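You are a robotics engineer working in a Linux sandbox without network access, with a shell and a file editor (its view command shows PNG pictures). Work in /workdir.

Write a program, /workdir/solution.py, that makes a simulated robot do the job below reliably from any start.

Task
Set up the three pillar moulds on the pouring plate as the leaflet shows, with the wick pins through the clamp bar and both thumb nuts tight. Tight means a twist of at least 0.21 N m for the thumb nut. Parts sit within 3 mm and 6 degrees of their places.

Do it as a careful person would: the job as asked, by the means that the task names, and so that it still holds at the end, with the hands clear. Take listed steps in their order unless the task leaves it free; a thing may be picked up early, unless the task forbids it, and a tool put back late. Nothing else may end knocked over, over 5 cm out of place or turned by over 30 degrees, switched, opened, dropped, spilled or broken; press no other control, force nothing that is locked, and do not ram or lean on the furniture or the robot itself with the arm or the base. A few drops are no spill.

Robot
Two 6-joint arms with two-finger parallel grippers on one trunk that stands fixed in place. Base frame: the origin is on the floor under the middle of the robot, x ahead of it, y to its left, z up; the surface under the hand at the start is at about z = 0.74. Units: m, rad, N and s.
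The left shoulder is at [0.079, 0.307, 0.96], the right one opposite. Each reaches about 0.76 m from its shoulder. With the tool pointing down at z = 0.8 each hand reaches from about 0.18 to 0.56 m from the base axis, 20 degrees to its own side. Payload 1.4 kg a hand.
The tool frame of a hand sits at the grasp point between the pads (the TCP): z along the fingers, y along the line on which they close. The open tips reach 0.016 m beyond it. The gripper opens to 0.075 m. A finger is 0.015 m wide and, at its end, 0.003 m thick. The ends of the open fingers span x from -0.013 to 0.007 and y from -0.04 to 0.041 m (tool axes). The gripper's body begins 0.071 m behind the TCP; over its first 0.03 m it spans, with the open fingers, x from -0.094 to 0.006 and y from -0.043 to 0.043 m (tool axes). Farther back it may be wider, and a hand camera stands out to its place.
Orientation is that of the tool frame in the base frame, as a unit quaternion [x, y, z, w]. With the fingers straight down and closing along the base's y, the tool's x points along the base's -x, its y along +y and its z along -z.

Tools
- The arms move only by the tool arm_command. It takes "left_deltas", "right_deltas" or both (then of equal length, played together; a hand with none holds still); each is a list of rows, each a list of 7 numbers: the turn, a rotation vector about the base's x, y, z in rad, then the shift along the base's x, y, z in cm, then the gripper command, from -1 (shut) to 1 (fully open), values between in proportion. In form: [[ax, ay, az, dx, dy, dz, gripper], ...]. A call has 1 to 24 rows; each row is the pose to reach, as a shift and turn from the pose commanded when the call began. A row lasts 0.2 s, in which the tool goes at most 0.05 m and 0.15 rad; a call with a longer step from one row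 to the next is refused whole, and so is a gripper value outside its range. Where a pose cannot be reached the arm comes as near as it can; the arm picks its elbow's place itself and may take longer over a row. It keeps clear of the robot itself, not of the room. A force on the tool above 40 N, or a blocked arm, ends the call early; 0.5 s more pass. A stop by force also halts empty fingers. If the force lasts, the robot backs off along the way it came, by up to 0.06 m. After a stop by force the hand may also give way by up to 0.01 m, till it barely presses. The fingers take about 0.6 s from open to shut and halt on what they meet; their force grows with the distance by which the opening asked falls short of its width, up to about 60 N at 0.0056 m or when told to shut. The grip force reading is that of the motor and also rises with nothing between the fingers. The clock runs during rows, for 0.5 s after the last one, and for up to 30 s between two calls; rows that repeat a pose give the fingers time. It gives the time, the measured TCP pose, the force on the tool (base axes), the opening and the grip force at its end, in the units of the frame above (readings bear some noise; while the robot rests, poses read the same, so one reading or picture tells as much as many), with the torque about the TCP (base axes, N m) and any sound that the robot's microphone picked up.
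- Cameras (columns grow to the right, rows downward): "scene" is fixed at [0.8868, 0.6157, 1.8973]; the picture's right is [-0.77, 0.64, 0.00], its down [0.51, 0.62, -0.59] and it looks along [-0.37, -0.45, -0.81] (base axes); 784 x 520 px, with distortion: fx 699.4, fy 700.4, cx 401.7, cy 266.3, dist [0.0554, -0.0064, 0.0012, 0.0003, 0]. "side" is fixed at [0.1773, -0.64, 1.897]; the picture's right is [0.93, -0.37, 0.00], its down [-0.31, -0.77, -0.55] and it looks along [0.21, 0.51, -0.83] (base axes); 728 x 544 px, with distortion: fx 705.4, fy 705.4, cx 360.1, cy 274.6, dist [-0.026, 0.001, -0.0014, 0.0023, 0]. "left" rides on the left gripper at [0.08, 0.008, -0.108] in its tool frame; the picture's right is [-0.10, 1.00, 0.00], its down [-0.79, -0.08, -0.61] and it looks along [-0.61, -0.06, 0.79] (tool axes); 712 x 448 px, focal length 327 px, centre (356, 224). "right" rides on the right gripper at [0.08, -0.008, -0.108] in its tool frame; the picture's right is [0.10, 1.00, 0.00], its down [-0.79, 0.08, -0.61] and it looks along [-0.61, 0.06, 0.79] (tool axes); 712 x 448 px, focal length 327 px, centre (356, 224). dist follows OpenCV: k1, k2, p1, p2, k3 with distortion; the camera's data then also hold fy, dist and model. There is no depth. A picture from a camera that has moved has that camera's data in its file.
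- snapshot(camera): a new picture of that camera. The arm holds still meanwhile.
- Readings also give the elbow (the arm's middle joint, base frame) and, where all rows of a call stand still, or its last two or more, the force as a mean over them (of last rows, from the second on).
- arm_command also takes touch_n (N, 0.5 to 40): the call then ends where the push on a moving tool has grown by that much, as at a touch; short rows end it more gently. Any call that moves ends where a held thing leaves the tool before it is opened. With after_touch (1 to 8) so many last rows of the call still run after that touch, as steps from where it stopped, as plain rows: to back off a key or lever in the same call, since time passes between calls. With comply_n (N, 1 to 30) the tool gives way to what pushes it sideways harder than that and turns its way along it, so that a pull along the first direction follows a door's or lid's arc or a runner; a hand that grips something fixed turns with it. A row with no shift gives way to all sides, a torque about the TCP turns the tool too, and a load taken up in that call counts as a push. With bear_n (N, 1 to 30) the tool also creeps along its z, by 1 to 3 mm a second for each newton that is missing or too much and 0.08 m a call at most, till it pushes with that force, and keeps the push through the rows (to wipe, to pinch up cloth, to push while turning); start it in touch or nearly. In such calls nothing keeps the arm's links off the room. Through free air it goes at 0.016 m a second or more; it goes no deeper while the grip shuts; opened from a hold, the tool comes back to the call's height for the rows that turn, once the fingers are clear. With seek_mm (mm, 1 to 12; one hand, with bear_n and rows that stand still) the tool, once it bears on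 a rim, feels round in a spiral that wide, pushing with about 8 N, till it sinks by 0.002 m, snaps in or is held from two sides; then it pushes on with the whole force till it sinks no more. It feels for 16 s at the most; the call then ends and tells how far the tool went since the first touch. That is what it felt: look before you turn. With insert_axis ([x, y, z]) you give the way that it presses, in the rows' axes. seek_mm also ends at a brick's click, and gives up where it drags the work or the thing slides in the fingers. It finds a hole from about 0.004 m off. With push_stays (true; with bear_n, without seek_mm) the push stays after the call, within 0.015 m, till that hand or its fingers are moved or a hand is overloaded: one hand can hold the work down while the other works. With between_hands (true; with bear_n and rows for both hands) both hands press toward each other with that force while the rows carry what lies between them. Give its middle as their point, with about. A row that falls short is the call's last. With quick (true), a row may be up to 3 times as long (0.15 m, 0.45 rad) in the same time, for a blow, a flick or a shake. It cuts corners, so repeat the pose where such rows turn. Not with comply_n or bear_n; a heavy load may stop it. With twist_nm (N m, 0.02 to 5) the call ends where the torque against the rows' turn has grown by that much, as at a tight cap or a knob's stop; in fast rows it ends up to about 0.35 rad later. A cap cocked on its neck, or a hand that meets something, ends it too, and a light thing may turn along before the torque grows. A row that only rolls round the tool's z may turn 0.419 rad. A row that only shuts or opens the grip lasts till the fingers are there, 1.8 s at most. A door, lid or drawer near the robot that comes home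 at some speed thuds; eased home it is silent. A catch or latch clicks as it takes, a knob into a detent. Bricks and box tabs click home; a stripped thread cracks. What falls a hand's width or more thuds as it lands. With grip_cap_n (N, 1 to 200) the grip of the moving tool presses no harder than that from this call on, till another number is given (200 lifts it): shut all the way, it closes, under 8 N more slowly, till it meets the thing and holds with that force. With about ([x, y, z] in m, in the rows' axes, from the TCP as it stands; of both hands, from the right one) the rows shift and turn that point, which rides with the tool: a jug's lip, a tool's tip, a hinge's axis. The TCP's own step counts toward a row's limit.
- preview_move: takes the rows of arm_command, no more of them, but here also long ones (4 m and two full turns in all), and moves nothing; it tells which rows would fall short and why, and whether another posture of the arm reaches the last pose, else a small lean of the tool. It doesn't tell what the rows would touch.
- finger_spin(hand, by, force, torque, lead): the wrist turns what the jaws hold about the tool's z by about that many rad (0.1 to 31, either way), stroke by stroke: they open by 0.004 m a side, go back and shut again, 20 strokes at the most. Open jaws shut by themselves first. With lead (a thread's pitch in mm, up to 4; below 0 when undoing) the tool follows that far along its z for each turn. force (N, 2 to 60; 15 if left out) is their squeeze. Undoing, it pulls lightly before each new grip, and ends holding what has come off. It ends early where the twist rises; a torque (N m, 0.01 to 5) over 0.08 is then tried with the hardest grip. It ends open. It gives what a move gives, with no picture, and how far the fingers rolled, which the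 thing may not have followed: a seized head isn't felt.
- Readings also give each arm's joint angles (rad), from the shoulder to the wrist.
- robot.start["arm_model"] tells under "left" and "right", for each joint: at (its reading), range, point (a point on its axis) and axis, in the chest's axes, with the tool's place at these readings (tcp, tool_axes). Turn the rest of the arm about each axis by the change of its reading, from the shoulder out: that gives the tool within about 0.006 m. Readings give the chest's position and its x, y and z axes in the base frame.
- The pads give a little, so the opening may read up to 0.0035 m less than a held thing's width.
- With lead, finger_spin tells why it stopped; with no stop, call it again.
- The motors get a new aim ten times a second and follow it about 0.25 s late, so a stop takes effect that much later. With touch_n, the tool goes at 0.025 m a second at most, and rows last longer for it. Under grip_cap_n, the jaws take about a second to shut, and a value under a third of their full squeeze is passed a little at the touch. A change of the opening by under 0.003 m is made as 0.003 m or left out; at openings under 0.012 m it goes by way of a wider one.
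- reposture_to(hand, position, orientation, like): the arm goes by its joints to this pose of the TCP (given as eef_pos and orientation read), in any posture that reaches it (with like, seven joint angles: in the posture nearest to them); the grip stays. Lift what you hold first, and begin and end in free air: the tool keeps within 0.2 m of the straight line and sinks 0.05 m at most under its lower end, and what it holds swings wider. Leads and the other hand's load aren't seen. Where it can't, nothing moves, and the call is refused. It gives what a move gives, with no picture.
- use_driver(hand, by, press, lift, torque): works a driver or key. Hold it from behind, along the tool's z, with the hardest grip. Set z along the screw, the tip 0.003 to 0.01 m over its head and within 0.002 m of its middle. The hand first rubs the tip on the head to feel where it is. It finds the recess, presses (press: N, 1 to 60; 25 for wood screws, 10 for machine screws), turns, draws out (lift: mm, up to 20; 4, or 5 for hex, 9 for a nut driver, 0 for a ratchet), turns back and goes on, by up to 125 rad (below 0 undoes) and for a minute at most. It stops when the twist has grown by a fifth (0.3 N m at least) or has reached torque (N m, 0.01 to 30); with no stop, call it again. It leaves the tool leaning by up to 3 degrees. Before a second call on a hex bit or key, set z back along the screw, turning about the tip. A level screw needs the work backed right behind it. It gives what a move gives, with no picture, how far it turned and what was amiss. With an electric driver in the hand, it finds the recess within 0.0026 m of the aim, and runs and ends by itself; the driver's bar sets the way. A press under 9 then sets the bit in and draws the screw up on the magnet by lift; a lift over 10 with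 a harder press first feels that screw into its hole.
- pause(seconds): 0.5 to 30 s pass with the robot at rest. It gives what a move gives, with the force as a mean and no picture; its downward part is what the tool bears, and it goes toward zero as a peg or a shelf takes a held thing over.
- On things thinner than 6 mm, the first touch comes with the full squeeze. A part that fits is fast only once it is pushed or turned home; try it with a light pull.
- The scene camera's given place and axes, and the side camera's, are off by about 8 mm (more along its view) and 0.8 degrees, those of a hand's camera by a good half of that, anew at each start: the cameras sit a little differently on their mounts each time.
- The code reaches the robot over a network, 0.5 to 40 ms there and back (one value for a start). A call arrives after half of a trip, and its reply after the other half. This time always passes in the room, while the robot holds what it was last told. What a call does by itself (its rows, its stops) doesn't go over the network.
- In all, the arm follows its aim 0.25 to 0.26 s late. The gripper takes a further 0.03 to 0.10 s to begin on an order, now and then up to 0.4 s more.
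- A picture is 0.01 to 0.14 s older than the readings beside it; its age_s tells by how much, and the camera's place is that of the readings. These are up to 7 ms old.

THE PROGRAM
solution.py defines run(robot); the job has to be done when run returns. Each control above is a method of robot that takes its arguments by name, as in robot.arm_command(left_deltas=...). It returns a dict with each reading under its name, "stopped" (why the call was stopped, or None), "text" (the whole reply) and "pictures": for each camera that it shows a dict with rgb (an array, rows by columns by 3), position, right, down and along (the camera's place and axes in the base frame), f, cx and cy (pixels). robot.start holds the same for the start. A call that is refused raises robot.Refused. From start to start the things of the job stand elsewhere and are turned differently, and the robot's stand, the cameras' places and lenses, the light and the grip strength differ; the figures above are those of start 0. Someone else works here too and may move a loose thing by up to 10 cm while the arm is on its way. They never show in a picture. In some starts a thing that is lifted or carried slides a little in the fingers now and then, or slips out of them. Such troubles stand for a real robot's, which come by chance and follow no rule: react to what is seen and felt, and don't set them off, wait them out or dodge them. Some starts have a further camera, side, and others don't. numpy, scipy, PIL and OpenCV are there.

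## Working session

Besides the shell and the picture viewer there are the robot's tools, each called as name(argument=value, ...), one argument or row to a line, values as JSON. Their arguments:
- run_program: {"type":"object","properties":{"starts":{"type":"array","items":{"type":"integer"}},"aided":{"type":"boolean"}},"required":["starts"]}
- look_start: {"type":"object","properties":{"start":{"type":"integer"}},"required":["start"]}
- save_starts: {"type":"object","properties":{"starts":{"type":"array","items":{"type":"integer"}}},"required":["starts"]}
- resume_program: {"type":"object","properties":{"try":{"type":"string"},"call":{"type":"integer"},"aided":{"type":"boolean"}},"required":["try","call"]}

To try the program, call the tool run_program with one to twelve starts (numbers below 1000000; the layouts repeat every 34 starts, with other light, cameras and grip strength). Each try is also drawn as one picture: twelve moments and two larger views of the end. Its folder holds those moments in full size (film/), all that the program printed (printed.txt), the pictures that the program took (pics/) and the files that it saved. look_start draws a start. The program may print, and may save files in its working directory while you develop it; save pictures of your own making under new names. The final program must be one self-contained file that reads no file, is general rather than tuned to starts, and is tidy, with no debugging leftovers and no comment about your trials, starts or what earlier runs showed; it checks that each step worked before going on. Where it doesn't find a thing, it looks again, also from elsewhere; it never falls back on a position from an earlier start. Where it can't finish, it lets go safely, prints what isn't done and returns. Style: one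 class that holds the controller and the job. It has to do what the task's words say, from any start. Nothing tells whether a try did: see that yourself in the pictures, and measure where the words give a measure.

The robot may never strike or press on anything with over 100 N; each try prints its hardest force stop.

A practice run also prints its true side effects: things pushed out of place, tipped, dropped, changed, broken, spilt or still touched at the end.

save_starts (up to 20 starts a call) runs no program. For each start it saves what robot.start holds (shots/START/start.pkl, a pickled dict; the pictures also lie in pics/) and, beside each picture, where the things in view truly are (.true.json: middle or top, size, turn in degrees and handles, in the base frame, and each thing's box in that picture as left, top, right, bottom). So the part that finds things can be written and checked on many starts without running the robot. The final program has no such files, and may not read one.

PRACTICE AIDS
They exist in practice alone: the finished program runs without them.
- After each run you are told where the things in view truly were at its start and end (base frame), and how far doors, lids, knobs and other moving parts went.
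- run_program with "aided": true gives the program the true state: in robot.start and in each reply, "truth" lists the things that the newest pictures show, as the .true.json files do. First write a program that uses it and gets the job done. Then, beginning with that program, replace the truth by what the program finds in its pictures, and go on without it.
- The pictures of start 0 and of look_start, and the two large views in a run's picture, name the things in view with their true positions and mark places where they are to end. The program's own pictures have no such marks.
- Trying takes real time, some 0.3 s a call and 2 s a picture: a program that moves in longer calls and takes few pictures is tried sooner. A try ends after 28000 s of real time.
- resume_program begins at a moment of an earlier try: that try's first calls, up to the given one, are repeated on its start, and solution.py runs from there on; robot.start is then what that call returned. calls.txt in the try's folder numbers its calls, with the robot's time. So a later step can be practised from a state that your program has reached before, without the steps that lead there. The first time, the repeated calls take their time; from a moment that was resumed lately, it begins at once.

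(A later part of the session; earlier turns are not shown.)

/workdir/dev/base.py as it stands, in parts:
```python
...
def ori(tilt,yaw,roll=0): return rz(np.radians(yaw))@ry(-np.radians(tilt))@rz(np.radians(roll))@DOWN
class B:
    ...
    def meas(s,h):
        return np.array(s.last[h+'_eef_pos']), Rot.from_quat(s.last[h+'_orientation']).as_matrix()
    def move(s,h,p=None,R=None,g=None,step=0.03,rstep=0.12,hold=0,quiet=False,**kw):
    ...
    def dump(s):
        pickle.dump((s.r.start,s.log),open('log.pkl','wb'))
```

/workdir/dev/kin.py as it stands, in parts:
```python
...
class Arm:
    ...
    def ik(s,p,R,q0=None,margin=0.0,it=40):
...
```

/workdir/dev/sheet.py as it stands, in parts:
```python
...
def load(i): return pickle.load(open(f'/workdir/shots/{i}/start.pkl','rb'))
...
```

```bash
cd /workdir; cat > dev/t7.py <<'E'
import sys; sys.path.insert(0,'/workdir/dev')
from vis0 import *
exec(open('/workdir/dev/armcls.txt').read())
s0,log=pickle.load(open('/workdir/runs/008_start21/log.pkl','rb'))
A={h:Arm(s0['arm_model'][h],np.array(s0['chest position'])) for h in ('left','right')}
k=[0,1,3,4,5,6]; prev={h:np.array(s0[h+'_joint angles'])[k] for h in A}
for h,p,R,r in log:
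    if p is None: continue
    q=np.array(r[h+'_joint angles'])[k]
    qc,e=A[h].ik(p,R,q); qm,e2=A[h].ik(np.array(r[h+'_eef_pos']),Rot.from_quat(r[h+'_orientation']).as_matrix(),q)
    print(h[0],' '.join(f'{x:6.2f}' for x in q),'| dq',' '.join(f'{x:5.0f}' for x in 1000*(q-prev[h])),'| err',' '.join(f'{x:5.1f}' for x in 1000*(qm-qc)),'| F',r[h+'_ft_force'],r[h+'_wrist_torque'])
    prev[h]=q
E
python3 dev/t7.py | head -70
```

```text
l  -0.50   0.10   1.76   1.28   1.58  -0.50 | dq     0     0    -2     0     0     0 | err   0.0   0.0   0.0   0.0   0.0   0.0 | F [0.5, 0.0, 0.2] [-0.04, 0.01, 0.01]
l  -0.13   0.21   1.77   1.25   1.59  -0.30 | dq   370   110     9   -27     9   191 | err  -1.0  -8.4   6.6   6.5  -6.5  -5.2 | F [-2.0, 0.4, -1.2] [0.03, -0.02, 0.04]
l  -0.13   0.43   2.07   0.72   1.59  -0.30 | dq    -2   224   304  -534     0     0 | err  -2.0  -8.1   3.2   1.3  -6.3  -4.1 | F [-0.1, -0.5, 0.7] [0.01, 0.02, 0.0]
l  -0.13   0.22   1.77   1.24   1.59  -0.30 | dq     2  -210  -302   520     0     1 | err  -1.0   5.1   8.6  -8.6  -8.5  -3.2 | F [-0.5, -0.4, 0.2] [0.0, 0.04, -0.06]
l  -0.22  -0.12   2.08   0.93   1.51  -0.22 | dq   -91  -343   314  -312   -75    82 | err  -0.3   3.6  -3.3   3.1  -0.4  -8.4 | F [1.4, -0.8, 1.4] [0.03, 0.02, 0.01]
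l  -0.22   0.14   2.44   0.30   1.52  -0.22 | dq    -2   263   356  -625     2     2 | err  -2.3  -0.8  -6.7   4.3   0.2  -6.3 | F [1.1, 0.1, 0.9] [0.03, 0.05, 0.04]
l  -0.22  -0.12   2.09   0.92   1.52  -0.22 | dq     0  -260  -351   616     0     2 | err  -0.2   4.4   5.1  -6.8   2.1  -4.5 | F [0.2, 0.3, 0.0] [-0.01, -0.01, 0.0]
l  -0.35  -0.41   2.36   0.68   1.24  -0.52 | dq  -125  -295   274  -241  -278  -300 | err   1.7  11.9  -8.8   3.0   3.0   3.3 | F [0.5, 0.7, 0.6] [-0.01, 0.03, 0.02]
l  -0.35  -0.16   2.72   0.06   1.23  -0.53 | dq    -7   255   356  -612    -5    -9 | err  -2.4 -106.6 -52.2 161.0   1.8  -4.2 | F [-0.4, 0.5, 1.4] [-0.01, 0.05, 0.05]
l  -0.35  -0.42   2.38   0.67   1.24  -0.53 | dq     0  -260  -340   607     2     2 | err  -0.8  -0.3   9.8  -2.0  -0.9   0.4 | F [-0.2, 1.3, -0.4] [0.0, -0.05, 0.01]
l  -0.10   0.60   1.23   1.39   1.59  -0.27 | dq   251  1016 -1149   723   351   251 | err  -1.0 -21.5  40.8 -24.6  -8.8   0.7 | F [-2.4, -0.2, -0.7] [-0.03, 0.01, -0.05]
l  -0.10   0.74   1.55   0.93   1.59  -0.27 | dq     2   141   320  -463     1     0 | err   0.9 -15.5  19.1  -9.3  -6.9   2.6 | F [0.1, 1.0, 0.3] [0.0, 0.03, 0.01]
l  -0.10   0.61   1.22   1.40   1.59  -0.27 | dq     0  -126  -330   468     0     2 | err   1.2  -3.7  28.8 -16.5  -6.4   5.1 | F [-0.9, 0.7, -0.9] [-0.02, 0.0, 0.0]
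l  -0.16   0.25   1.70   0.93   1.53  -0.16 | dq   -56  -366   483  -464   -56   113 | err   7.4  -1.9  14.2  -9.6   3.6   0.9 | F [-1.1, 0.0, -1.6] [-0.02, 0.01, -0.01]
l  -0.16   0.45   2.02   0.41   1.53  -0.16 | dq    -5   199   318  -524    -1     0 | err   2.4  -5.8   6.5  -5.9   1.3  -1.7 | F [-0.1, 0.5, 0.9] [0.0, 0.02, 0.0]
l  -0.16   0.25   1.71   0.93   1.53  -0.16 | dq     0  -199  -309   517     0     0 | err   2.5  -1.1  22.6 -16.8   3.1  -0.0 | F [-0.5, 0.0, -0.7] [0.01, -0.03, -0.01]
l  -0.23  -0.03   2.09   0.54   1.30  -0.41 | dq   -70  -281   377  -389  -232  -255 | err   7.4   1.6   7.0  -6.7   6.4   8.5 | F [1.2, 0.6, 0.2] [-0.01, 0.04, 0.0]
l  -0.24   0.27   2.40  -0.09   1.29  -0.42 | dq    -5   305   314  -629    -7    -3 | err   3.0  -1.3   6.2 -11.7   0.6   4.7 | F [-0.8, -0.9, 0.3] [0.02, 0.0, 0.04]
l  -0.24  -0.04   2.10   0.53   1.29  -0.41 | dq     1  -307  -303   620     1     2 | err   3.8   1.4  15.5 -14.9   0.3   6.6 | F [-1.7, -0.4, 0.3] [-0.01, 0.0, 0.0]
l  -0.13   0.65   1.11   1.11   1.52  -0.13 | dq   102   684  -985   581   232   284 | err  -2.3 -16.0  32.1 -23.3 -14.1  -4.3 | F [-3.6, -0.1, -1.4] [-0.03, -0.01, -0.04]
l  -0.13   0.77   1.47   0.64   1.53  -0.13 | dq     0   119   351  -473     4     5 | err  -0.7 -10.1   6.7  -6.7  -7.5   0.4 | F [-0.1, 1.0, 0.9] [0.0, 0.01, 0.02]
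l  -0.13   0.66   1.11   1.11   1.53  -0.13 | dq     0  -105  -352   478     0     0 | err  -0.7  -2.0  31.2 -19.1  -6.6   2.0 | F [-3.8, -1.0, -1.1] [-0.01, -0.05, -0.03]
l  -0.18   0.33   1.67   0.58   1.32  -0.36 | dq   -48  -331   555  -532  -204  -239 | err   1.8   3.4   3.5  -0.8   1.4   8.2 | F [1.8, 0.1, 0.0] [0.03, 0.04, 0.04]
l  -0.18   0.55   1.96   0.07   1.32  -0.37 | dq     0   221   286  -518     0    -2 | err   2.4  -3.9   5.5  -9.2   3.5   7.4 | F [0.2, -0.5, 0.6] [0.01, 0.02, 0.02]
l  -0.18   0.33   1.69   0.56   1.32  -0.37 | dq     2  -221  -267   499     0     0 | err   4.9   1.8  23.7 -21.8   3.4   6.9 | F [-1.7, -1.0, -0.9] [0.02, -0.03, 0.01]
l  -0.40   0.07   1.97   0.58   1.63   0.10 | dq  -221  -266   279    21   303   470 | err   7.9  -2.5  12.4 -13.4   0.5   3.7 | F [2.5, 1.9, 0.7] [-0.04, -0.04, -0.05]
l  -0.41   0.33   2.27   0.02   1.62   0.10 | dq    -6   262   300  -564    -3    -4 | err   1.6  -3.6   2.3  -4.2  -2.5   0.1 | F [0.4, -0.4, 0.8] [0.01, -0.01, 0.0]
l  -0.41   0.07   1.98   0.58   1.63   0.10 | dq     0  -260  -291   560     2     2 | err   3.7   0.1  18.4 -14.2   0.6   3.7 | F [-0.9, -1.2, -1.1] [0.01, -0.01, -0.04]
l  -0.44  -0.16   2.35   0.07   1.50  -0.05 | dq   -35  -227   378  -506  -124  -155 | err   4.1  -2.4  13.0 -10.8   7.4   8.8 | F [2.1, 1.0, 0.5] [-0.01, 0.03, -0.01]
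l  -0.44   0.10   2.57  -0.41   1.50  -0.06 | dq    -1   264   220  -487    -2    -2 | err   4.2  -4.9  13.3 -13.0   5.9   7.9 | F [0.4, -0.6, 0.1] [0.02, 0.01, 0.03]
l  -0.44  -0.15   2.37   0.06   1.50  -0.05 | dq     3  -259  -209   473     2     2 | err   6.8   1.7  22.9 -24.7   6.0   7.7 | F [-0.7, -0.4, 0.1] [0.02, -0.04, -0.04]
l  -0.43   0.09   2.06   0.20   1.51  -0.05 | dq    12   241  -300   141     3     0 | err   1.1  -5.9  18.4 -13.1  -7.0   0.9 | F [-2.1, -0.8, -1.0] [0.03, -0.04, 0.03]
l  -0.43   0.22   2.22  -0.08   1.51  -0.05 | dq     0   133   153  -286     2     0 | err   0.2  -3.4   8.8  -8.5  -8.0   0.9 | F [0.1, -0.2, 0.1] [-0.01, 0.04, 0.0]
l  -0.43   0.09   2.07   0.20   1.51  -0.05 | dq    -1  -126  -146   281     0     0 | err  -1.7  -0.4  25.7 -19.1  -8.9   0.4 | F [0.4, 0.3, -1.6] [0.03, -0.04, 0.04]
l   0.22   0.24   1.71   0.93   1.54  -0.12 | dq   652   142  -360   732    28   -65 | err   1.9 -12.7  20.4 -13.0  -1.4   6.4 | F [-3.3, 1.2, -0.4] [0.03, -0.06, 0.01]
l   0.23   0.26   1.80   0.81   1.54  -0.12 | dq     2    26    93  -119     2     2 | err   1.9 -10.3   9.8  -4.8  -1.4   6.4 | F [0.4, 0.6, 0.5] [0.02, 0.02, 0.01]
l   0.23   0.25   1.71   0.93   1.54  -0.12 | dq     0    -9   -96   117     0     0 | err   3.7   5.6  17.2 -15.9  -2.0   4.4 | F [0.0, 0.1, -0.7] [0.01, -0.04, 0.03]
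l   0.26  -0.04   2.11   0.46   1.61   0.07 | dq    39  -295   403  -464    76   192 | err   1.1   4.9   7.1 -12.1  -7.2   1.5 | F [2.1, -0.7, 1.3] [0.0, 0.09, 0.04]
l   0.27   0.11   2.35   0.07   1.62   0.07 | dq     1   152   234  -391     2     0 | err   3.5  -6.4   6.9  -6.5  -2.4   4.2 | F [0.1, 0.3, 0.0] [0.0, 0.03, -0.01]
l   0.26  -0.05   2.13   0.46   1.62   0.07 | dq    -1  -162  -218   387     0     0 | err   1.0  -4.8  22.4 -15.6  -5.1   2.9 | F [0.1, 0.1, -1.0] [-0.02, -0.04, -0.01]
l   0.41   0.65   1.11   1.12   1.59   0.06 | dq   143   701 -1018   658   -26   -12 | err  -0.3  -4.4   6.9  -5.1   3.0   7.8 | F [-3.8, 1.7, -1.7] [-0.04, -0.02, -0.02]
l   0.41   0.76   1.48   0.63   1.59   0.07 | dq     0   115   370  -489    -2     2 | err   1.1  -5.6   6.6  -7.7   2.3   9.2 | F [0.1, 0.4, 0.4] [0.03, 0.01, 0.0]
l   0.41   0.66   1.11   1.11   1.59   0.06 | dq     1  -101  -365   484     2    -2 | err   3.2   6.4  19.5 -18.1   3.0   7.4 | F [-1.1, 1.1, -1.7] [-0.01, -0.05, -0.03]
l   0.43   0.31   1.70   0.53   1.72   0.21 | dq    25  -349   588  -581   126   152 | err  -1.3   3.0  10.8 -14.0  -4.2   0.2 | F [3.1, -0.3, 0.2] [0.09, 0.04, -0.04]
l   0.43   0.53   1.98   0.02   1.72   0.21 | dq     2   218   281  -508     1     0 | err   1.3  -9.7   9.4  -7.5  -0.4   0.9 | F [-0.1, 0.3, 0.9] [-0.03, 0.02, 0.01]
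l   0.43   0.30   1.72   0.52   1.72   0.21 | dq    -2  -227  -261   497    -1    -2 | err  -0.6  -4.4  27.9 -23.0  -2.0   0.3 | F [0.1, 0.5, -0.3] [-0.01, -0.09, -0.03]
l   0.57   0.59   1.22   1.07   1.63   0.22 | dq   136   283  -507   555   -84     5 | err  -1.0  -5.6  18.5 -18.9   4.4   4.4 | F [-1.6, 0.4, -0.6] [0.01, -0.07, -0.02]
l   0.57   0.62   1.43   0.83   1.63   0.22 | dq     2    33   212  -246     0     0 | err   1.0  -6.2   3.0  -4.5   5.7   6.2 | F [-0.4, -0.2, 0.2] [0.01, -0.03, 0.0]
l   0.57   0.60   1.22   1.07   1.63   0.22 | dq     0   -22  -206   244     0     0 | err   2.4   2.1  27.5 -21.8   5.7   4.5 | F [-2.2, 1.5, -0.5] [0.03, -0.03, 0.02]
l   0.65   0.29   1.72   0.57   1.83   0.40 | dq    75  -306   502  -504   201   180 | err  -1.1   3.1   9.3 -10.1  -3.4   0.7 | F [2.2, -1.9, 0.2] [-0.01, 0.05, 0.01]
l   0.65   0.44   1.96   0.18   1.83   0.40 | dq     5   147   234  -389     1     2 | err   4.3  -3.2   2.4  -5.6   0.0   3.5 | F [0.1, -0.5, 0.7] [0.0, 0.02, -0.03]
l   0.65   0.29   1.74   0.56   1.83   0.40 | dq    -5  -152  -223   385    -1    -2 | err  -0.1  -1.2  18.4 -12.1  -2.1   1.6 | F [0.0, 0.0, -2.2] [0.01, -0.11, 0.06]
l   0.23   0.20   1.77   1.17   1.57   0.24 | dq  -412   -89    31   601  -260  -159 | err   2.3  -4.7   5.2 -10.7   0.4   8.3 | F [1.0, -0.3, 0.7] [0.0, -0.03, 0.0]
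l   0.23   0.42   2.08   0.64   1.57   0.24 | dq    -2   222   313  -531     1    -3 | err   1.2  -4.5   1.9  -4.7   3.8   5.2 | F [0.7, 0.0, 0.8] [0.0, 0.03, -0.02]
l   0.23   0.20   1.77   1.17   1.57   0.23 | dq     0  -219  -306   534     0    -2 | err   0.8  -1.9  12.3  -7.5   3.4   4.8 | F [-1.5, -0.1, -1.6] [0.0, -0.02, -0.02]
l   0.29  -0.15   2.13   0.83   1.50  -0.21 | dq    58  -356   353  -342   -78  -442 | err  -0.9   1.3   1.8  -4.0   4.0  12.9 | F [1.2, -0.7, 0.4] [0.03, 0.01, 0.03]
l   0.29   0.11   2.49   0.19   1.50  -0.21 | dq     1   267   366  -635     0    -3 | err   0.2  -4.3   7.3  -7.7   3.5   7.8 | F [-0.2, -0.6, -0.3] [0.02, 0.02, 0.03]
l   0.29  -0.15   2.13   0.82   1.49  -0.21 | dq    -1  -267  -357   632    -2    -4 | err  -1.9   1.4   9.9  -7.9   2.1   3.7 | F [-0.2, 0.3, -2.4] [0.0, -0.04, -0.02]
l   0.57   0.37   1.55   1.22   1.57   0.22 | dq   279   526  -589   396    75   437 | err   1.3  -3.9  12.2 -11.6  -2.9   2.6 | F [-1.9, 1.4, -0.1] [0.02, -0.04, -0.05]
l   0.57   0.56   1.85   0.72   1.57   0.22 | dq     3   190   306  -497     2     1 | err   4.2  -0.2  -3.7  -0.6  -0.3   5.6 | F [0.6, 1.1, -0.7] [-0.02, 0.02, 0.0]
l   0.57   0.38   1.55   1.22   1.57   0.22 | dq    -3  -182  -304   493     0    -1 | err   0.5   6.8  11.1 -12.4  -2.3   1.8 | F [1.1, -1.1, 0.2] [0.02, -0.02, 0.03]
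l   0.69   0.19   1.77   1.06   1.46  -0.69 | dq   126  -192   224  -158  -110  -913 | err   2.0  10.9  -1.6  -0.2   2.6   5.8 | F [-0.4, 0.6, -0.3] [0.02, -0.03, 0.06]
l   0.69   0.40   2.10   0.51   1.46  -0.69 | dq     0   208   333  -550     0     0 | err   3.1   1.8  -0.7  -1.9   2.6   4.7 | F [0.3, -0.8, 0.8] [0.03, -0.01, 0.04]
l   0.69   0.18   1.79   1.05   1.46  -0.69 | dq     0  -214  -318   541     0    -4 | err   4.1   5.4  11.8  -8.0   2.5   2.3 | F [-0.4, 1.8, -1.8] [-0.04, -0.02, -0.01]
l   0.12   0.20   2.05  -0.06   1.65   0.06 | dq  -580    13   267 -1112   192   758 | err   1.8  -5.5  15.3  -6.6 -12.3  -2.9 | F [-0.9, -0.4, 0.2] [0.0, 0.03, -0.01]
l   0.12   0.27   2.13  -0.22   1.66   0.07 | dq     2    76    79  -160     5     2 | err   4.5  -7.9   9.1  -4.6  -4.2  -0.3 | F [1.7, 0.8, 0.3] [-0.01, 0.04, 0.01]
l   0.12   0.21   2.05  -0.07   1.66   0.07 | dq     0   -62   -84   153     0     0 | err   3.6   7.6  11.3 -15.3  -5.4  -0.2 | F [-0.9, 1.3, -0.7] [0.0, -0.02, 0.0]
l   0.10   0.51   1.36   0.83   1.61   0.08 | dq   -21   302  -688   901   -45    19 | err   2.1 -11.1  23.6 -15.4   2.7  -0.6 | F [-3.0, 0.0, -0.7] [0.0, -0.04, 0.02]
l   0.10   0.57   1.56   0.56   1.61   0.09 | dq     2    61   201  -266     0     2 | err   3.4  -6.7  11.4 -11.5   3.6   0.5 | F [0.0, 0.3, 0.1] [0.01, 0.02, 0.01]
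l   0.10   0.52   1.37   0.83   1.61   0.08 | dq    -2   -55  -192   261    -2    -2 | err   1.1  -7.4  33.5 -20.8   1.6  -1.1 | F [-1.5, 0.7, -1.0] [0.01, -0.01, 0.01]
```

```bash
cd /workdir; python3 - <<'E'
import sys; sys.path.insert(0,'dev')
import pickle,json,numpy as np
for i in range(34):
    s=pickle.load(open(f'shots/{i}/start.pkl','rb'))
    T={}
    for c in s['pictures']:
        for t in json.load(open(f'shots/{i}/pics/000_{c}.true.json'))['things']: T[t['name']]=t
    p=T['pouring plate']; b=T.get('clamp bar')
    print(i,p['centre'][:2],p['yaw'],'bar',b and b['centre'][:2],b and b['yaw'],[ (c,round(s['pictures'][c]['f'],1)) for c in s['pictures']], s['chest position'], s['pictures']['left']['cx'])
E
cat dev/base.py dev/armcls.txt > solution.py; cat >> solution.py <<'E'
def run(robot):
    b=B(robot); h='left'
    for P,t in (((0.46,0.2,0.93),20),((0.56,0.25,0.93),40)):
        b.move(h,P,ori(t,0),hold=2)
        P=np.array(P)
        for ax in range(3):
            for d in (1,2,3,4,6,8,6,4,3,2,1,0,-1,-2,-4,-2,0):
                p=P.copy(); p[ax]+=d/1000
                b.move(h,p,quiet=True)
                mp,mR=b.meas(h)
                print(ax,d,np.round(1000*(mp-P),1),np.round(np.degrees(Rot.from_matrix(mR@b.R[h].T).as_rotvec()),2),b.last[h+'_ft_force'],b.last['time_s'])
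        for k in range(3):
            b.last=robot.pause(seconds=2); mp,mR=b.meas(h); print('pause',np.round(1000*(mp-P),1),b.last[h+'_ft_force'])
    b.dump()
E
```

```text
0 [0.514, 0.046] -89.0 bar [0.371, 0.065] -98.0 [('scene', 699.4), ('right', 327.3), ('left', 327.3), ('side', 705.4)] [0.0, -0.0001, 0.96] 356.0
1 [0.558, 0.18] -90.0 bar [0.408, 0.18] -90.0 [('scene', 533.5), ('right', 327.3), ('left', 327.3), ('side', 597.3)] [0.0001, -0.0, 0.9601] 356.0
2 [0.509, 0.18] -89.0 bar [0.371, 0.216] 84.0 [('scene', 599.0), ('right', 327.3), ('left', 327.3), ('side', 705.4)] [-0.0001, 0.0, 0.9601] 356.0
3 [0.417, 0.254] -92.0 bar [0.267, 0.259] -92.0 [('scene', 653.3), ('right', 327.3), ('left', 327.3), ('side', 690.7)] [0.0001, -0.0001, 0.96] 356.0
4 [0.504, 0.202] -90.0 bar [0.354, 0.202] -90.0 [('scene', 592.6), ('right', 327.3), ('left', 327.3), ('side', 705.4)] [-0.0001, 0.0001, 0.96] 356.0
5 [0.56, 0.183] -91.0 bar [0.41, 0.185] -91.0 [('scene', 573.9), ('right', 327.3), ('left', 327.3), ('side', 576.7)] [-0.0, 0.0002, 0.96] 356.0
6 [0.551, 0.145] -92.0 bar [0.418, 0.151] -103.0 [('scene', 702.4), ('right', 327.3), ('left', 327.3), ('side', 550.9)] [0.0003, -0.0, 0.9599] 356.0
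7 [0.458, 0.067] -91.0 bar [0.308, 0.069] -91.0 [('scene', 561.9), ('right', 327.3), ('left', 327.3), ('side', 646.8)] [0.0001, 0.0001, 0.9598] 356.0
8 [0.507, 0.189] -91.0 bar [0.352, 0.224] -100.0 [('scene', 643.8), ('right', 327.3), ('left', 327.3), ('side', 705.4)] [0.0001, 0.0002, 0.9599] 356.0
9 [0.456, 0.097] -88.0 bar [0.306, 0.092] -88.0 [('scene', 642.6), ('right', 327.3), ('left', 327.3), ('side', 705.4)] [0.0001, 0.0001, 0.96] 356.0
10 [0.557, 0.148] -93.0 bar [0.407, 0.155] -93.0 [('scene', 578.6), ('right', 327.3), ('left', 327.3), ('side', 705.4)] [0.0001, 0.0001, 0.96] 356.0
11 [0.413, 0.242] -92.0 bar [0.263, 0.247] -92.0 [('scene', 702.4), ('right', 327.3), ('left', 327.3), ('side', 520.7)] [0.0, -0.0001, 0.96] 356.0
12 [0.41, 0.125] -91.0 bar [0.307, 0.099] 91.0 [('scene', 599.4), ('right', 327.3), ('left', 327.3), ('side', 705.4)] [-0.0001, 0.0001, 0.96] 356.0
13 [0.408, 0.23] -90.0 bar [0.258, 0.23] -90.0 [('scene', 702.4), ('right', 327.3), ('left', 327.3), ('side', 680.5)] [-0.0, -0.0, 0.96] 356.0
14 [0.563, 0.041] -91.0 bar [0.413, 0.044] -91.0 [('scene', 652.7), ('right', 327.3), ('left', 327.3), ('side', 630.0)] [-0.0001, -0.0002, 0.9601] 356.0
15 [0.565, 0.198] -93.0 bar [0.415, 0.205] -93.0 [('scene', 702.4), ('right', 327.3), ('left', 327.3), ('side', 705.4)] [-0.0001, 0.0002, 0.96] 356.0
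16 [0.552, 0.281] -89.0 bar [0.43, 0.312] -84.0 [('scene', 702.4), ('right', 327.3), ('left', 327.3), ('side', 705.4)] [-0.0001, -0.0001, 0.96] 356.0
17 [0.553, 0.275] -90.0 bar [0.466, 0.279] 91.0 [('scene', 627.7), ('right', 327.3), ('left', 327.3), ('side', 705.4)] [0.0001, 0.0001, 0.96] 356.0
18 [0.51, 0.275] -89.0 bar [0.365, 0.229] 60.0 [('scene', 643.1), ('right', 327.3), ('left', 327.3), ('side', 568.4)] [-0.0001, 0.0, 0.96] 356.0
19 [0.5, 0.187] -88.0 bar [0.371, 0.149] -92.0 [('scene', 702.4), ('right', 327.3), ('left', 327.3), ('side', 705.4)] [0.0, 0.0, 0.9601] 356.0
20 [0.465, 0.139] -92.0 bar [0.315, 0.144] -92.0 [('scene', 562.9), ('right', 327.3), ('left', 327.3), ('side', 705.4)] [0.0, -0.0001, 0.9601] 356.0
21 [0.455, 0.129] -89.0 bar [0.305, 0.126] -89.0 [('scene', 583.5), ('right', 327.3), ('left', 327.3), ('side', 606.2)] [0.0, -0.0001, 0.96] 356.0
22 [0.458, 0.139] -90.0 bar [0.308, 0.14] -90.0 [('scene', 702.4), ('right', 327.3), ('left', 327.3), ('side', 637.7)] [0.0, 0.0001, 0.9599] 356.0
23 [0.565, 0.295] -92.0 bar [0.441, 0.269] -73.0 [('scene', 582.0), ('right', 327.3), ('left', 327.3), ('side', 635.1)] [-0.0001, 0.0001, 0.9598] 356.0
24 [0.515, 0.151] -91.0 bar [0.365, 0.155] -91.0 [('scene', 702.4), ('right', 327.3), ('left', 327.3), ('side', 543.6)] [-0.0, 0.0001, 0.9599] 356.0
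25 [0.414, 0.231] -91.0 bar [0.264, 0.232] -91.0 [('scene', 608.2), ('right', 327.3), ('left', 327.3), ('side', 705.4)] [0.0002, -0.0, 0.96] 356.0
26 [0.511, 0.182] -90.0 bar [0.368, 0.23] 59.0 [('scene', 702.4), ('right', 327.3), ('left', 327.3), ('side', 705.4)] [0.0003, -0.0001, 0.9602] 356.0
27 [0.466, 0.055] -91.0 bar [0.339, 0.055] -106.0 [('scene', 589.1), ('right', 327.3), ('left', 327.3), ('side', 658.1)] [-0.0, -0.0, 0.9601] 356.0
28 [0.508, 0.08] -90.0 bar [0.358, 0.08] -90.0 [('scene', 702.4), ('right', 327.3), ('left', 327.3), ('side', 705.4)] [-0.0001, -0.0, 0.96] 356.0
29 [0.411, 0.192] -91.0 bar [0.261, 0.196] -91.0 [('scene', 702.4), ('right', 327.3), ('left', 327.3), ('side', 640.6)] [-0.0, 0.0001, 0.96] 356.0
30 [0.413, 0.254] -91.0 bar [0.263, 0.258] -91.0 [('scene', 702.4), ('right', 327.3), ('left', 327.3), ('side', 705.4)] [-0.0001, -0.0, 0.9601] 356.0
31 [0.458, 0.18] -90.0 bar [0.308, 0.18] -90.0 [('scene', 595.7), ('right', 327.3), ('left', 327.3), ('side', 615.2)] [-0.0, -0.0001, 0.9599] 356.0
32 [0.508, 0.28] -90.0 bar [0.358, 0.28] -90.0 [('scene', 584.1), ('right', 327.3), ('left', 327.3), ('side', 557.7)] [0.0001, -0.0, 0.9602] 356.0
33 [0.464, 0.23] -91.0 bar [0.314, 0.233] -91.0 [('scene', 611.9), ('right', 327.3), ('left', 327.3), ('side', 645.9)] [-0.0, 0.0, 0.96] 356.0
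```

run_program(
  starts=[21],
  aided=true,
)

```text
start 21: the program ran to its end; ended at 96 s after 110 calls; force stops 0; side effects: none; picture: runs/009_start21/film.png
truly, at the start (base frame, m): pouring plate middle [0.455, 0.129, 0.822], turned -89.0 degrees; hexagon seal middle [0.391, 0.358, 0.761], turned -89.0 degrees; wick pin middle [0.49, 0.45, 0.805], turned -89.0 degrees; hexagon mould tube middle [0.3, -0.104, 0.793], turned -89.0 degrees; round seal middle [0.291, 0.356, 0.761], turned -89.0 degrees; wick pin middle [0.39, 0.448, 0.805], turned -89.0 degrees; round mould tube middle [0.5, -0.1, 0.793], turned -89.0 degrees; square seal middle [0.491, 0.36, 0.761], turned -89.0 degrees; wick pin middle [0.29, 0.446, 0.805], turned -89.0 degrees; square mould tube middle [0.4, -0.102, 0.793], turned -89.0 degrees; clamp bar middle [0.305, 0.126, 0.757], turned -89.0 degrees; nylon collar middle [0.301, -0.194, 0.755], turned -89.0 degrees; nylon collar middle [0.366, -0.193, 0.755], turned -89.0 degrees; thumb nut middle [0.436, -0.191, 0.758], turned -89.0 degrees; thumb nut middle [0.506, -0.19, 0.758], turned -89.0 degrees; lavender pane middle [0.553, 0.62, 0.807], turned -90.0 degrees
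truly, at the end (base frame, m): pouring plate middle [0.455, 0.129, 0.822], turned -89.0 degrees; hexagon seal middle [0.391, 0.358, 0.761], turned -89.0 degrees; wick pin middle [0.49, 0.45, 0.805], turned -89.0 degrees; hexagon mould tube middle [0.3, -0.104, 0.793], turned -89.0 degrees; round seal middle [0.291, 0.356, 0.761], turned -89.0 degrees; wick pin middle [0.39, 0.448, 0.805], turned -89.0 degrees; round mould tube middle [0.5, -0.1, 0.793], turned -89.0 degrees; square seal middle [0.491, 0.36, 0.761], turned -89.0 degrees; wick pin middle [0.29, 0.446, 0.805], turned -89.0 degrees; square mould tube middle [0.4, -0.102, 0.793], turned -89.0 degrees; clamp bar middle [0.305, 0.126, 0.757], turned -89.0 degrees; nylon collar middle [0.301, -0.194, 0.755], turned -89.0 degrees; nylon collar middle [0.366, -0.193, 0.755], turned -89.0 degrees; thumb nut middle [0.436, -0.191, 0.758], turned -89.0 degrees; thumb nut middle [0.506, -0.19, 0.758], turned -89.0 degrees; pillar mould leaflet middle [0.73, 0.196, 0.873], turned -86.0 degrees
0.8, -0.8, 0.9] 61.1
0 -4 [-4.2  0.  -3.1] [-0.04  0.59  0.11] [1.1, -0.7, 1.3] 61.9
0 -2 [-3.9  0.7 -3.2] [-0.04  0.74  0.11] [-2.1, 0.8, -1.2] 62.6
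0 0 [-2.   0.4 -0.1] [-0.04  0.23  0.11] [-0.2, 0.5, -0.6] 63.4
1 1 [-1.9  1.3 -0.2] [-0.08  0.23  0.22] [-1.3, -0.2, 0.3] 64.1
1 2 [-1.1  1.9  0.9] [-0.08  0.01  0.22] [0.2, 0.5, -1.0] 64.9
1 3 [-0.8  2.9  0.6] [-0.12  0.01  0.32] [-2.9, 0.2, -0.1] 65.6
1 4 [-0.6  4.5  0.8] [-0.12  0.12  0.32] [-0.5, 0.5, 0.3] 66.3
1 6 [-0.6  5.9  0.6] [-0.12  0.12  0.32] [-2.9, 0.0, -0.2] 67.1
1 8 [-0.5  8.6  0.8] [-0.12  0.12  0.32] [-0.3, -0.6, -0.5] 67.8
1 6 [-0.3  6.8  0.7] [-0.08  0.12  0.22] [0.3, 0.4, 0.2] 68.6
1 4 [-0.4  5.7  1.2] [-0.04  0.12  0.11] [-0.2, -0.1, -0.8] 69.3
1 3 [-0.4  4.7  1.2] [-0.11  0.01 -0.04] [-0.6, 0.2, -0.5] 70.1
1 2 [-0.4  2.7  1.1] [-0.11  0.01 -0.04] [-0.2, 0.6, -0.2] 70.8
1 1 [-0.6  1.5  1. ] [-0.07  0.01 -0.15] [1.9, -0.1, 0.8] 71.6
1 0 [-0.7  0.3  0.9] [-0.07  0.01 -0.15] [0.7, -0.2, -0.2] 72.3
1 -1 [-0.4 -0.1  0.5] [-0.18  0.01 -0.19] [-0.1, 0.7, 0.9] 73.1
1 -2 [-0.7 -2.1  0.9] [-0.18 -0.13 -0.19] [-0.6, 0.1, 0.0] 73.8
1 -4 [-1.  -3.8  1.2] [-0.18 -0.13 -0.19] [-0.4, 0.4, -0.5] 74.6
1 -2 [ 0.  -2.8  1.1] [-0.18 -0.13 -0.19] [-0.2, 0.7, 0.4] 75.3
1 0 [ 0.5 -1.8  1.2] [-0.22 -0.13 -0.08] [-3.4, -0.7, 0.4] 76.1
2 1 [ 0.3 -2.   1.7] [-0.11 -0.13 -0.04] [-0.9, 0.1, -0.3] 76.8
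2 2 [ 0.2 -2.2  1.9] [-0.11 -0.13 -0.04] [-0.3, -0.5, 0.2] 77.5
2 3 [ 0.1 -1.4  2.3] [-0.11 -0.13 -0.04] [0.7, -0.6, -0.8] 78.3
2 4 [-0.3 -1.3  2.6] [-0.11  0.12 -0.04] [-0.5, 0.0, 0.0] 79.0
2 6 [-0.3 -1.7  3.6] [-0.11  0.12 -0.04] [-0.4, 0.5, -1.2] 79.8
2 8 [-0.9 -1.3  4.5] [-0.11  0.27 -0.04] [0.3, -0.3, 0.4] 80.5
2 6 [-0.8 -1.   4.8] [-0.11  0.27 -0.04] [2.4, -0.2, 0.5] 81.3
2 4 [-0.4 -0.7  3.3] [-0.11  0.27 -0.04] [-1.4, -0.5, -0.1] 82.0
2 3 [-0.3 -1.4  3.9] [-0.11  0.12 -0.04] [0.9, -0.9, 0.8] 82.8
2 2 [ 0.1 -1.4  4.1] [-0.11  0.01 -0.04] [0.3, 0.5, -0.1] 83.5
2 1 [-0.3 -2.2  1.7] [-0.22  0.12 -0.08] [-3.1, 1.1, 0.8] 84.3
2 0 [-0.2 -1.3  1.8] [-0.15  0.01  0.07] [0.0, -0.4, 0.5] 85.0
2 -1 [-0.1 -2.4  1.5] [-0.11 -0.24 -0.04] [2.6, 0.1, 1.3] 85.8
2 -2 [ 0.  -1.1  0.7] [-0.15 -0.13  0.07] [0.7, -1.0, 0.9] 86.5
2 -4 [ 0.4 -0.9 -0.1] [-0.15 -0.35  0.07] [0.0, 0.4, 0.3] 87.3
2 -2 [ 0.1 -1.1 -0.3] [-0.15 -0.24  0.07] [-0.2, 0.0, 0.2] 88.0
2 0 [-0.1 -1.   0.3] [-0.15 -0.24  0.07] [1.6, -0.6, 0.3] 88.8
pause [ 0.  -0.9  0. ] [0.3, 0.0, 0.2]
pause [ 0.  -0.9  0. ] [-0.8, 0.0, 0.2]
pause [ 0.1 -0.9  0. ] [-0.7, -0.4, -0.5]
```

```bash
cd /workdir; head -62 runs/009_start21/printed.txt; python3 - <<'E'
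import pickle
s0,log=pickle.load(open('/workdir/runs/009_start21/log.pkl','rb'))
print(log[3][3]['text'])
for l in log[1:20]: print(l[3]['left_joint angles'])
E
```

```text
left cmd [0.46 0.2  0.93] err mm [-2.3  0.1  1.8] deg [-0.5  0.2 -0.3] F [-1.6, 0.6, 0.1] None {}
0 1 [-0.9  0.   1.6] [-0.52  0.08 -0.33] [-0.6, 0.1, 0.2] 3.9
0 2 [ 0.5 -0.3  1.8] [-0.43  0.08 -0.19] [-1.0, 0.5, 0.0] 4.7
0 3 [ 1.8 -0.4  1.6] [-0.43 -0.04 -0.19] [-2.6, 0.5, 0.2] 5.4
0 4 [ 1.6 -0.5  0.6] [-0.43  0.08 -0.19] [-0.7, -0.2, -0.8] 6.2
0 6 [ 4.6 -1.1  1. ] [-0.43 -0.04 -0.19] [-2.7, 0.9, -0.6] 6.9
0 8 [ 7.5 -1.2  1.2] [-0.45 -0.04 -0.08] [-0.1, -0.7, 0.0] 7.7
0 6 [ 7.3 -2.   1.3] [-0.43 -0.15 -0.19] [0.2, -0.4, -1.1] 8.4
0 4 [ 4.4 -1.3 -1.7] [-0.43  0.55 -0.19] [0.5, -0.2, -0.7] 9.2
0 3 [ 2.5 -0.6 -1.8] [-0.32  0.55 -0.17] [0.9, 0.1, -0.3] 9.9
0 2 [ 2.3 -0.9 -2. ] [-0.32  0.66 -0.17] [0.5, -0.3, 0.7] 10.6
0 1 [ 0.3 -0.6 -2.3] [-0.32  0.66 -0.17] [1.6, -0.7, 0.0] 11.4
0 0 [-0.2 -0.5 -2.7] [-0.32  0.66 -0.17] [1.2, -0.9, -0.4] 12.1
0 -1 [-1.1 -0.3 -2.9] [-0.3   0.66 -0.29] [3.1, -0.3, 0.7] 12.9
0 -2 [-1.3 -0.2 -2.2] [-0.32  0.66 -0.17] [0.5, -0.8, -0.4] 13.6
0 -4 [-4.1 -0.3 -2.2] [-0.3   0.66 -0.29] [1.1, -0.2, 0.7] 14.4
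0 -2 [-4.4  0.2 -2.3] [-0.32  0.77 -0.17] [-0.9, -0.2, 0.9] 15.1
0 0 [-0.1 -0.7  1. ] [-0.43  0.08 -0.19] [-1.0, -0.3, 0.4] 15.9
1 1 [ 0.  -0.2  1.1] [-0.43 -0.04 -0.19] [-0.2, -0.4, 0.3] 16.6
1 2 [0.1 0.6 1.3] [-0.45  0.08 -0.08] [-0.6, 0.4, -0.1] 17.4
1 3 [0.1 0.8 0.8] [-0.45 -0.04 -0.08] [0.3, -0.4, -0.2] 18.1
1 4 [0.5 2.  0.9] [-0.47  0.08  0.03] [0.8, -0.2, -0.7] 18.9
1 6 [0.7 3.9 0.9] [-0.36  0.08  0.05] [-0.1, 0.7, 0.4] 19.6
1 8 [0.3 5.8 0.2] [-0.25  0.19  0.07] [-0.3, -0.5, 1.0] 20.4
1 6 [0.4 5.3 0. ] [-0.34  0.19 -0.06] [0.2, 0.0, 0.4] 21.1
1 4 [0.1 4.3 0.3] [-0.34  0.19 -0.06] [0.5, -0.3, -0.8] 21.8
1 3 [-0.1  3.1  0.2] [-0.32  0.19 -0.17] [-0.8, -0.2, -0.8] 22.6
1 2 [0.  2.9 0. ] [-0.32  0.19 -0.17] [-1.2, 0.3, 0.1] 23.3
1 1 [-0.4  1.4  0.3] [-0.43  0.19 -0.19] [-0.7, -0.4, 0.5] 24.1
1 0 [-0.5  1.   0.3] [-0.43  0.19 -0.19] [-0.9, -0.4, -1.4] 24.8
1 -1 [-0.3 -0.5  0. ] [-0.43  0.19 -0.19] [-0.4, -0.2, 0.2] 25.6
1 -2 [-0.8 -1.3  0. ] [-0.54  0.19 -0.21] [-0.5, 0.0, -1.1] 26.3
1 -4 [-0.3 -4.2  1.3] [-0.41 -0.04 -0.31] [-0.9, 0.4, -0.2] 27.1
1 -2 [ 0.4 -2.8  1.1] [-0.43 -0.04 -0.19] [-0.3, -0.4, 0.7] 27.8
1 0 [ 0.4 -1.8  1.3] [-0.45 -0.04 -0.08] [-0.9, 0.5, 0.4] 28.6
2 1 [ 0.2 -1.5  1.3] [-0.45  0.08 -0.08] [-0.5, -0.7, 0.3] 29.3
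2 2 [ 0.2 -1.7  1.9] [-0.34  0.08 -0.06] [-0.7, 0.8, -1.3] 30.1
2 3 [ 0.  -1.6  2.3] [-0.34  0.19 -0.06] [-1.0, 0.3, -0.8] 30.8
2 4 [-1.1 -1.4  2.7] [-0.34  0.3  -0.06] [0.4, -0.4, 0.1] 31.6
2 6 [-1.1 -1.2  3.4] [-0.34  0.42 -0.06] [0.5, -0.6, -0.1] 32.3
2 8 [ 0.4 -1.5  7.4] [-0.34  0.19 -0.06] [0.3, -0.6, 0.5] 33.0
2 6 [ 0.2 -1.4  7.3] [-0.34  0.19 -0.06] [-0.1, 0.6, -0.2] 33.8
2 4 [-0.8 -1.2  3.8] [-0.34  0.3  -0.06] [1.3, 0.6, -0.2] 34.5
2 3 [-0.9 -1.   2.9] [-0.34  0.42 -0.06] [0.1, -0.5, 0.4] 35.3
2 2 [-1.5 -2.2  1.5] [-0.34  0.42 -0.06] [-1.9, 0.8, 0.3] 36.0
2 1 [-0.7 -1.3  0.8] [-0.23  0.19 -0.04] [0.5, -0.3, 0.7] 36.8
2 0 [-0.3 -1.4  0.5] [-0.34  0.08 -0.06] [-0.2, 0.5, 0.9] 37.5
2 -1 [-0.1 -1.1 -0.5] [-0.34  0.08 -0.06] [0.1, 0.4, -0.2] 38.3
2 -2 [-0.9 -1.2 -2.4] [-0.23  0.19 -0.04] [0.4, -0.3, 0.6] 39.0
2 -4 [-1.4 -0.9 -4.4] [-0.23  0.19 -0.04] [0.4, -0.2, 0.2] 39.8
2 -2 [-1.5 -0.4 -4.1] [-0.25  0.3   0.07] [-0.8, 0.4, -0.4] 40.5
2 0 [-0.7 -0.8 -2.2] [-0.25  0.19  0.07] [-2.1, -0.2, -1.0] 41.3
pause [-0.7 -0.9 -2.1] [0.5, 0.0, -0.2]
pause [-0.7 -0.9 -2. ] [0.9, 0.3, -0.3]
pause [-0.6 -0.9 -1.9] [-0.4, 0.0, 0.9]
left cmd [0.56 0.25 0.93] err mm [-1.1  1.   4. ] deg [-0.1 -0.1  0.2] F [0.1, -0.3, 0.0] None {}
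0 1 [-1.1  0.7  1.7] [-0.04  0.12  0.11] [-1.5, 0.3, -0.6] 51.4
0 2 [1.1 0.6 1.5] [-0.08  0.01  0.22] [-0.7, 0.4, -0.2] 52.1
0 3 [1.8 0.5 2.4] [-0.08 -0.13  0.22] [-0.3, 0.1, 0.3] 52.9
0 4 [2.5 0.2 2.2] [-0.04 -0.13  0.11] [-0.9, 0.5, 0.5] 53.6
0 6 [5.6 0.6 2.2] [-0.19 -0.24  0.18] [0.5, -0.6, 0.7] 54.4
0 8 [7.5 0.  1.5] [-0.08 -0.24  0.22] [-0.6, -0.2, -0.8] 55.1
time_s: 5.4
left_eef_pos: [0.4618, 0.1996, 0.9316]
left_orientation: [0.001, 0.985, -0.004, 0.174]
left_ft_force: [-2.6, 0.5, 0.2]
left_wrist_torque: [-0.03, -0.03, -0.02]
left_width: 0.075
left_finger_force: 0.1
left_joint angles: [0.251, 0.403, 0.0, 1.527, 0.869, 1.648, 0.236]
left_elbow: [0.1798, 0.2691, 1.2029]
right_eef_pos: [0.3405, -0.2003, 0.9718]
right_orientation: [0.0, 1.0, 0.005, 0.002]
right_ft_force: [-0.3, 0.9, 0.1]
right_wrist_torque: [0.07, -0.06, 0.05]
right_width: 0.075
right_finger_force: 0.1
right_joint angles: [0.295, 0.253, 0.0, 1.573, 1.312, 1.564, 0.295]
right_elbow: [0.1419, -0.275, 1.216]
left joints allow a turn about the tool's z of: [2.269, -1.745]
chest position: [0.0, -0.0001, 0.96]
chest axes: [[1.0, 0.0, 0.0], [0.0, 1.0, 0.0], [0.0, 0.0, 1.0]]
[0.251, 0.394, 0.0, 1.541, 0.869, 1.648, 0.236]
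[0.251, 0.4, 0.0, 1.534, 0.869, 1.648, 0.236]
[0.251, 0.403, 0.0, 1.527, 0.869, 1.648, 0.236]
[0.251, 0.405, 0.0, 1.529, 0.869, 1.648, 0.236]
[0.251, 0.415, 0.0, 1.511, 0.873, 1.648, 0.236]
[0.25, 0.426, 0.0, 1.497, 0.876, 1.648, 0.236]
[0.251, 0.424, 0.0, 1.499, 0.876, 1.648, 0.236]
[0.251, 0.424, 0.0, 1.51, 0.876, 1.648, 0.236]
[0.251, 0.417, 0.0, 1.518, 0.874, 1.648, 0.236]
[0.251, 0.417, 0.0, 1.52, 0.874, 1.648, 0.236]
[0.251, 0.412, 0.0, 1.531, 0.873, 1.648, 0.236]
[0.253, 0.41, 0.0, 1.534, 0.871, 1.648, 0.236]
[0.253, 0.407, 0.0, 1.539, 0.867, 1.648, 0.236]
[0.253, 0.403, 0.0, 1.539, 0.869, 1.648, 0.236]
[0.253, 0.394, 0.0, 1.553, 0.866, 1.648, 0.237]
[0.253, 0.394, 0.0, 1.553, 0.866, 1.648, 0.237]
[0.253, 0.396, 0.0, 1.538, 0.867, 1.648, 0.237]
[0.251, 0.396, 0.0, 1.539, 0.866, 1.648, 0.237]
[0.25, 0.396, 0.0, 1.538, 0.867, 1.646, 0.236]
```

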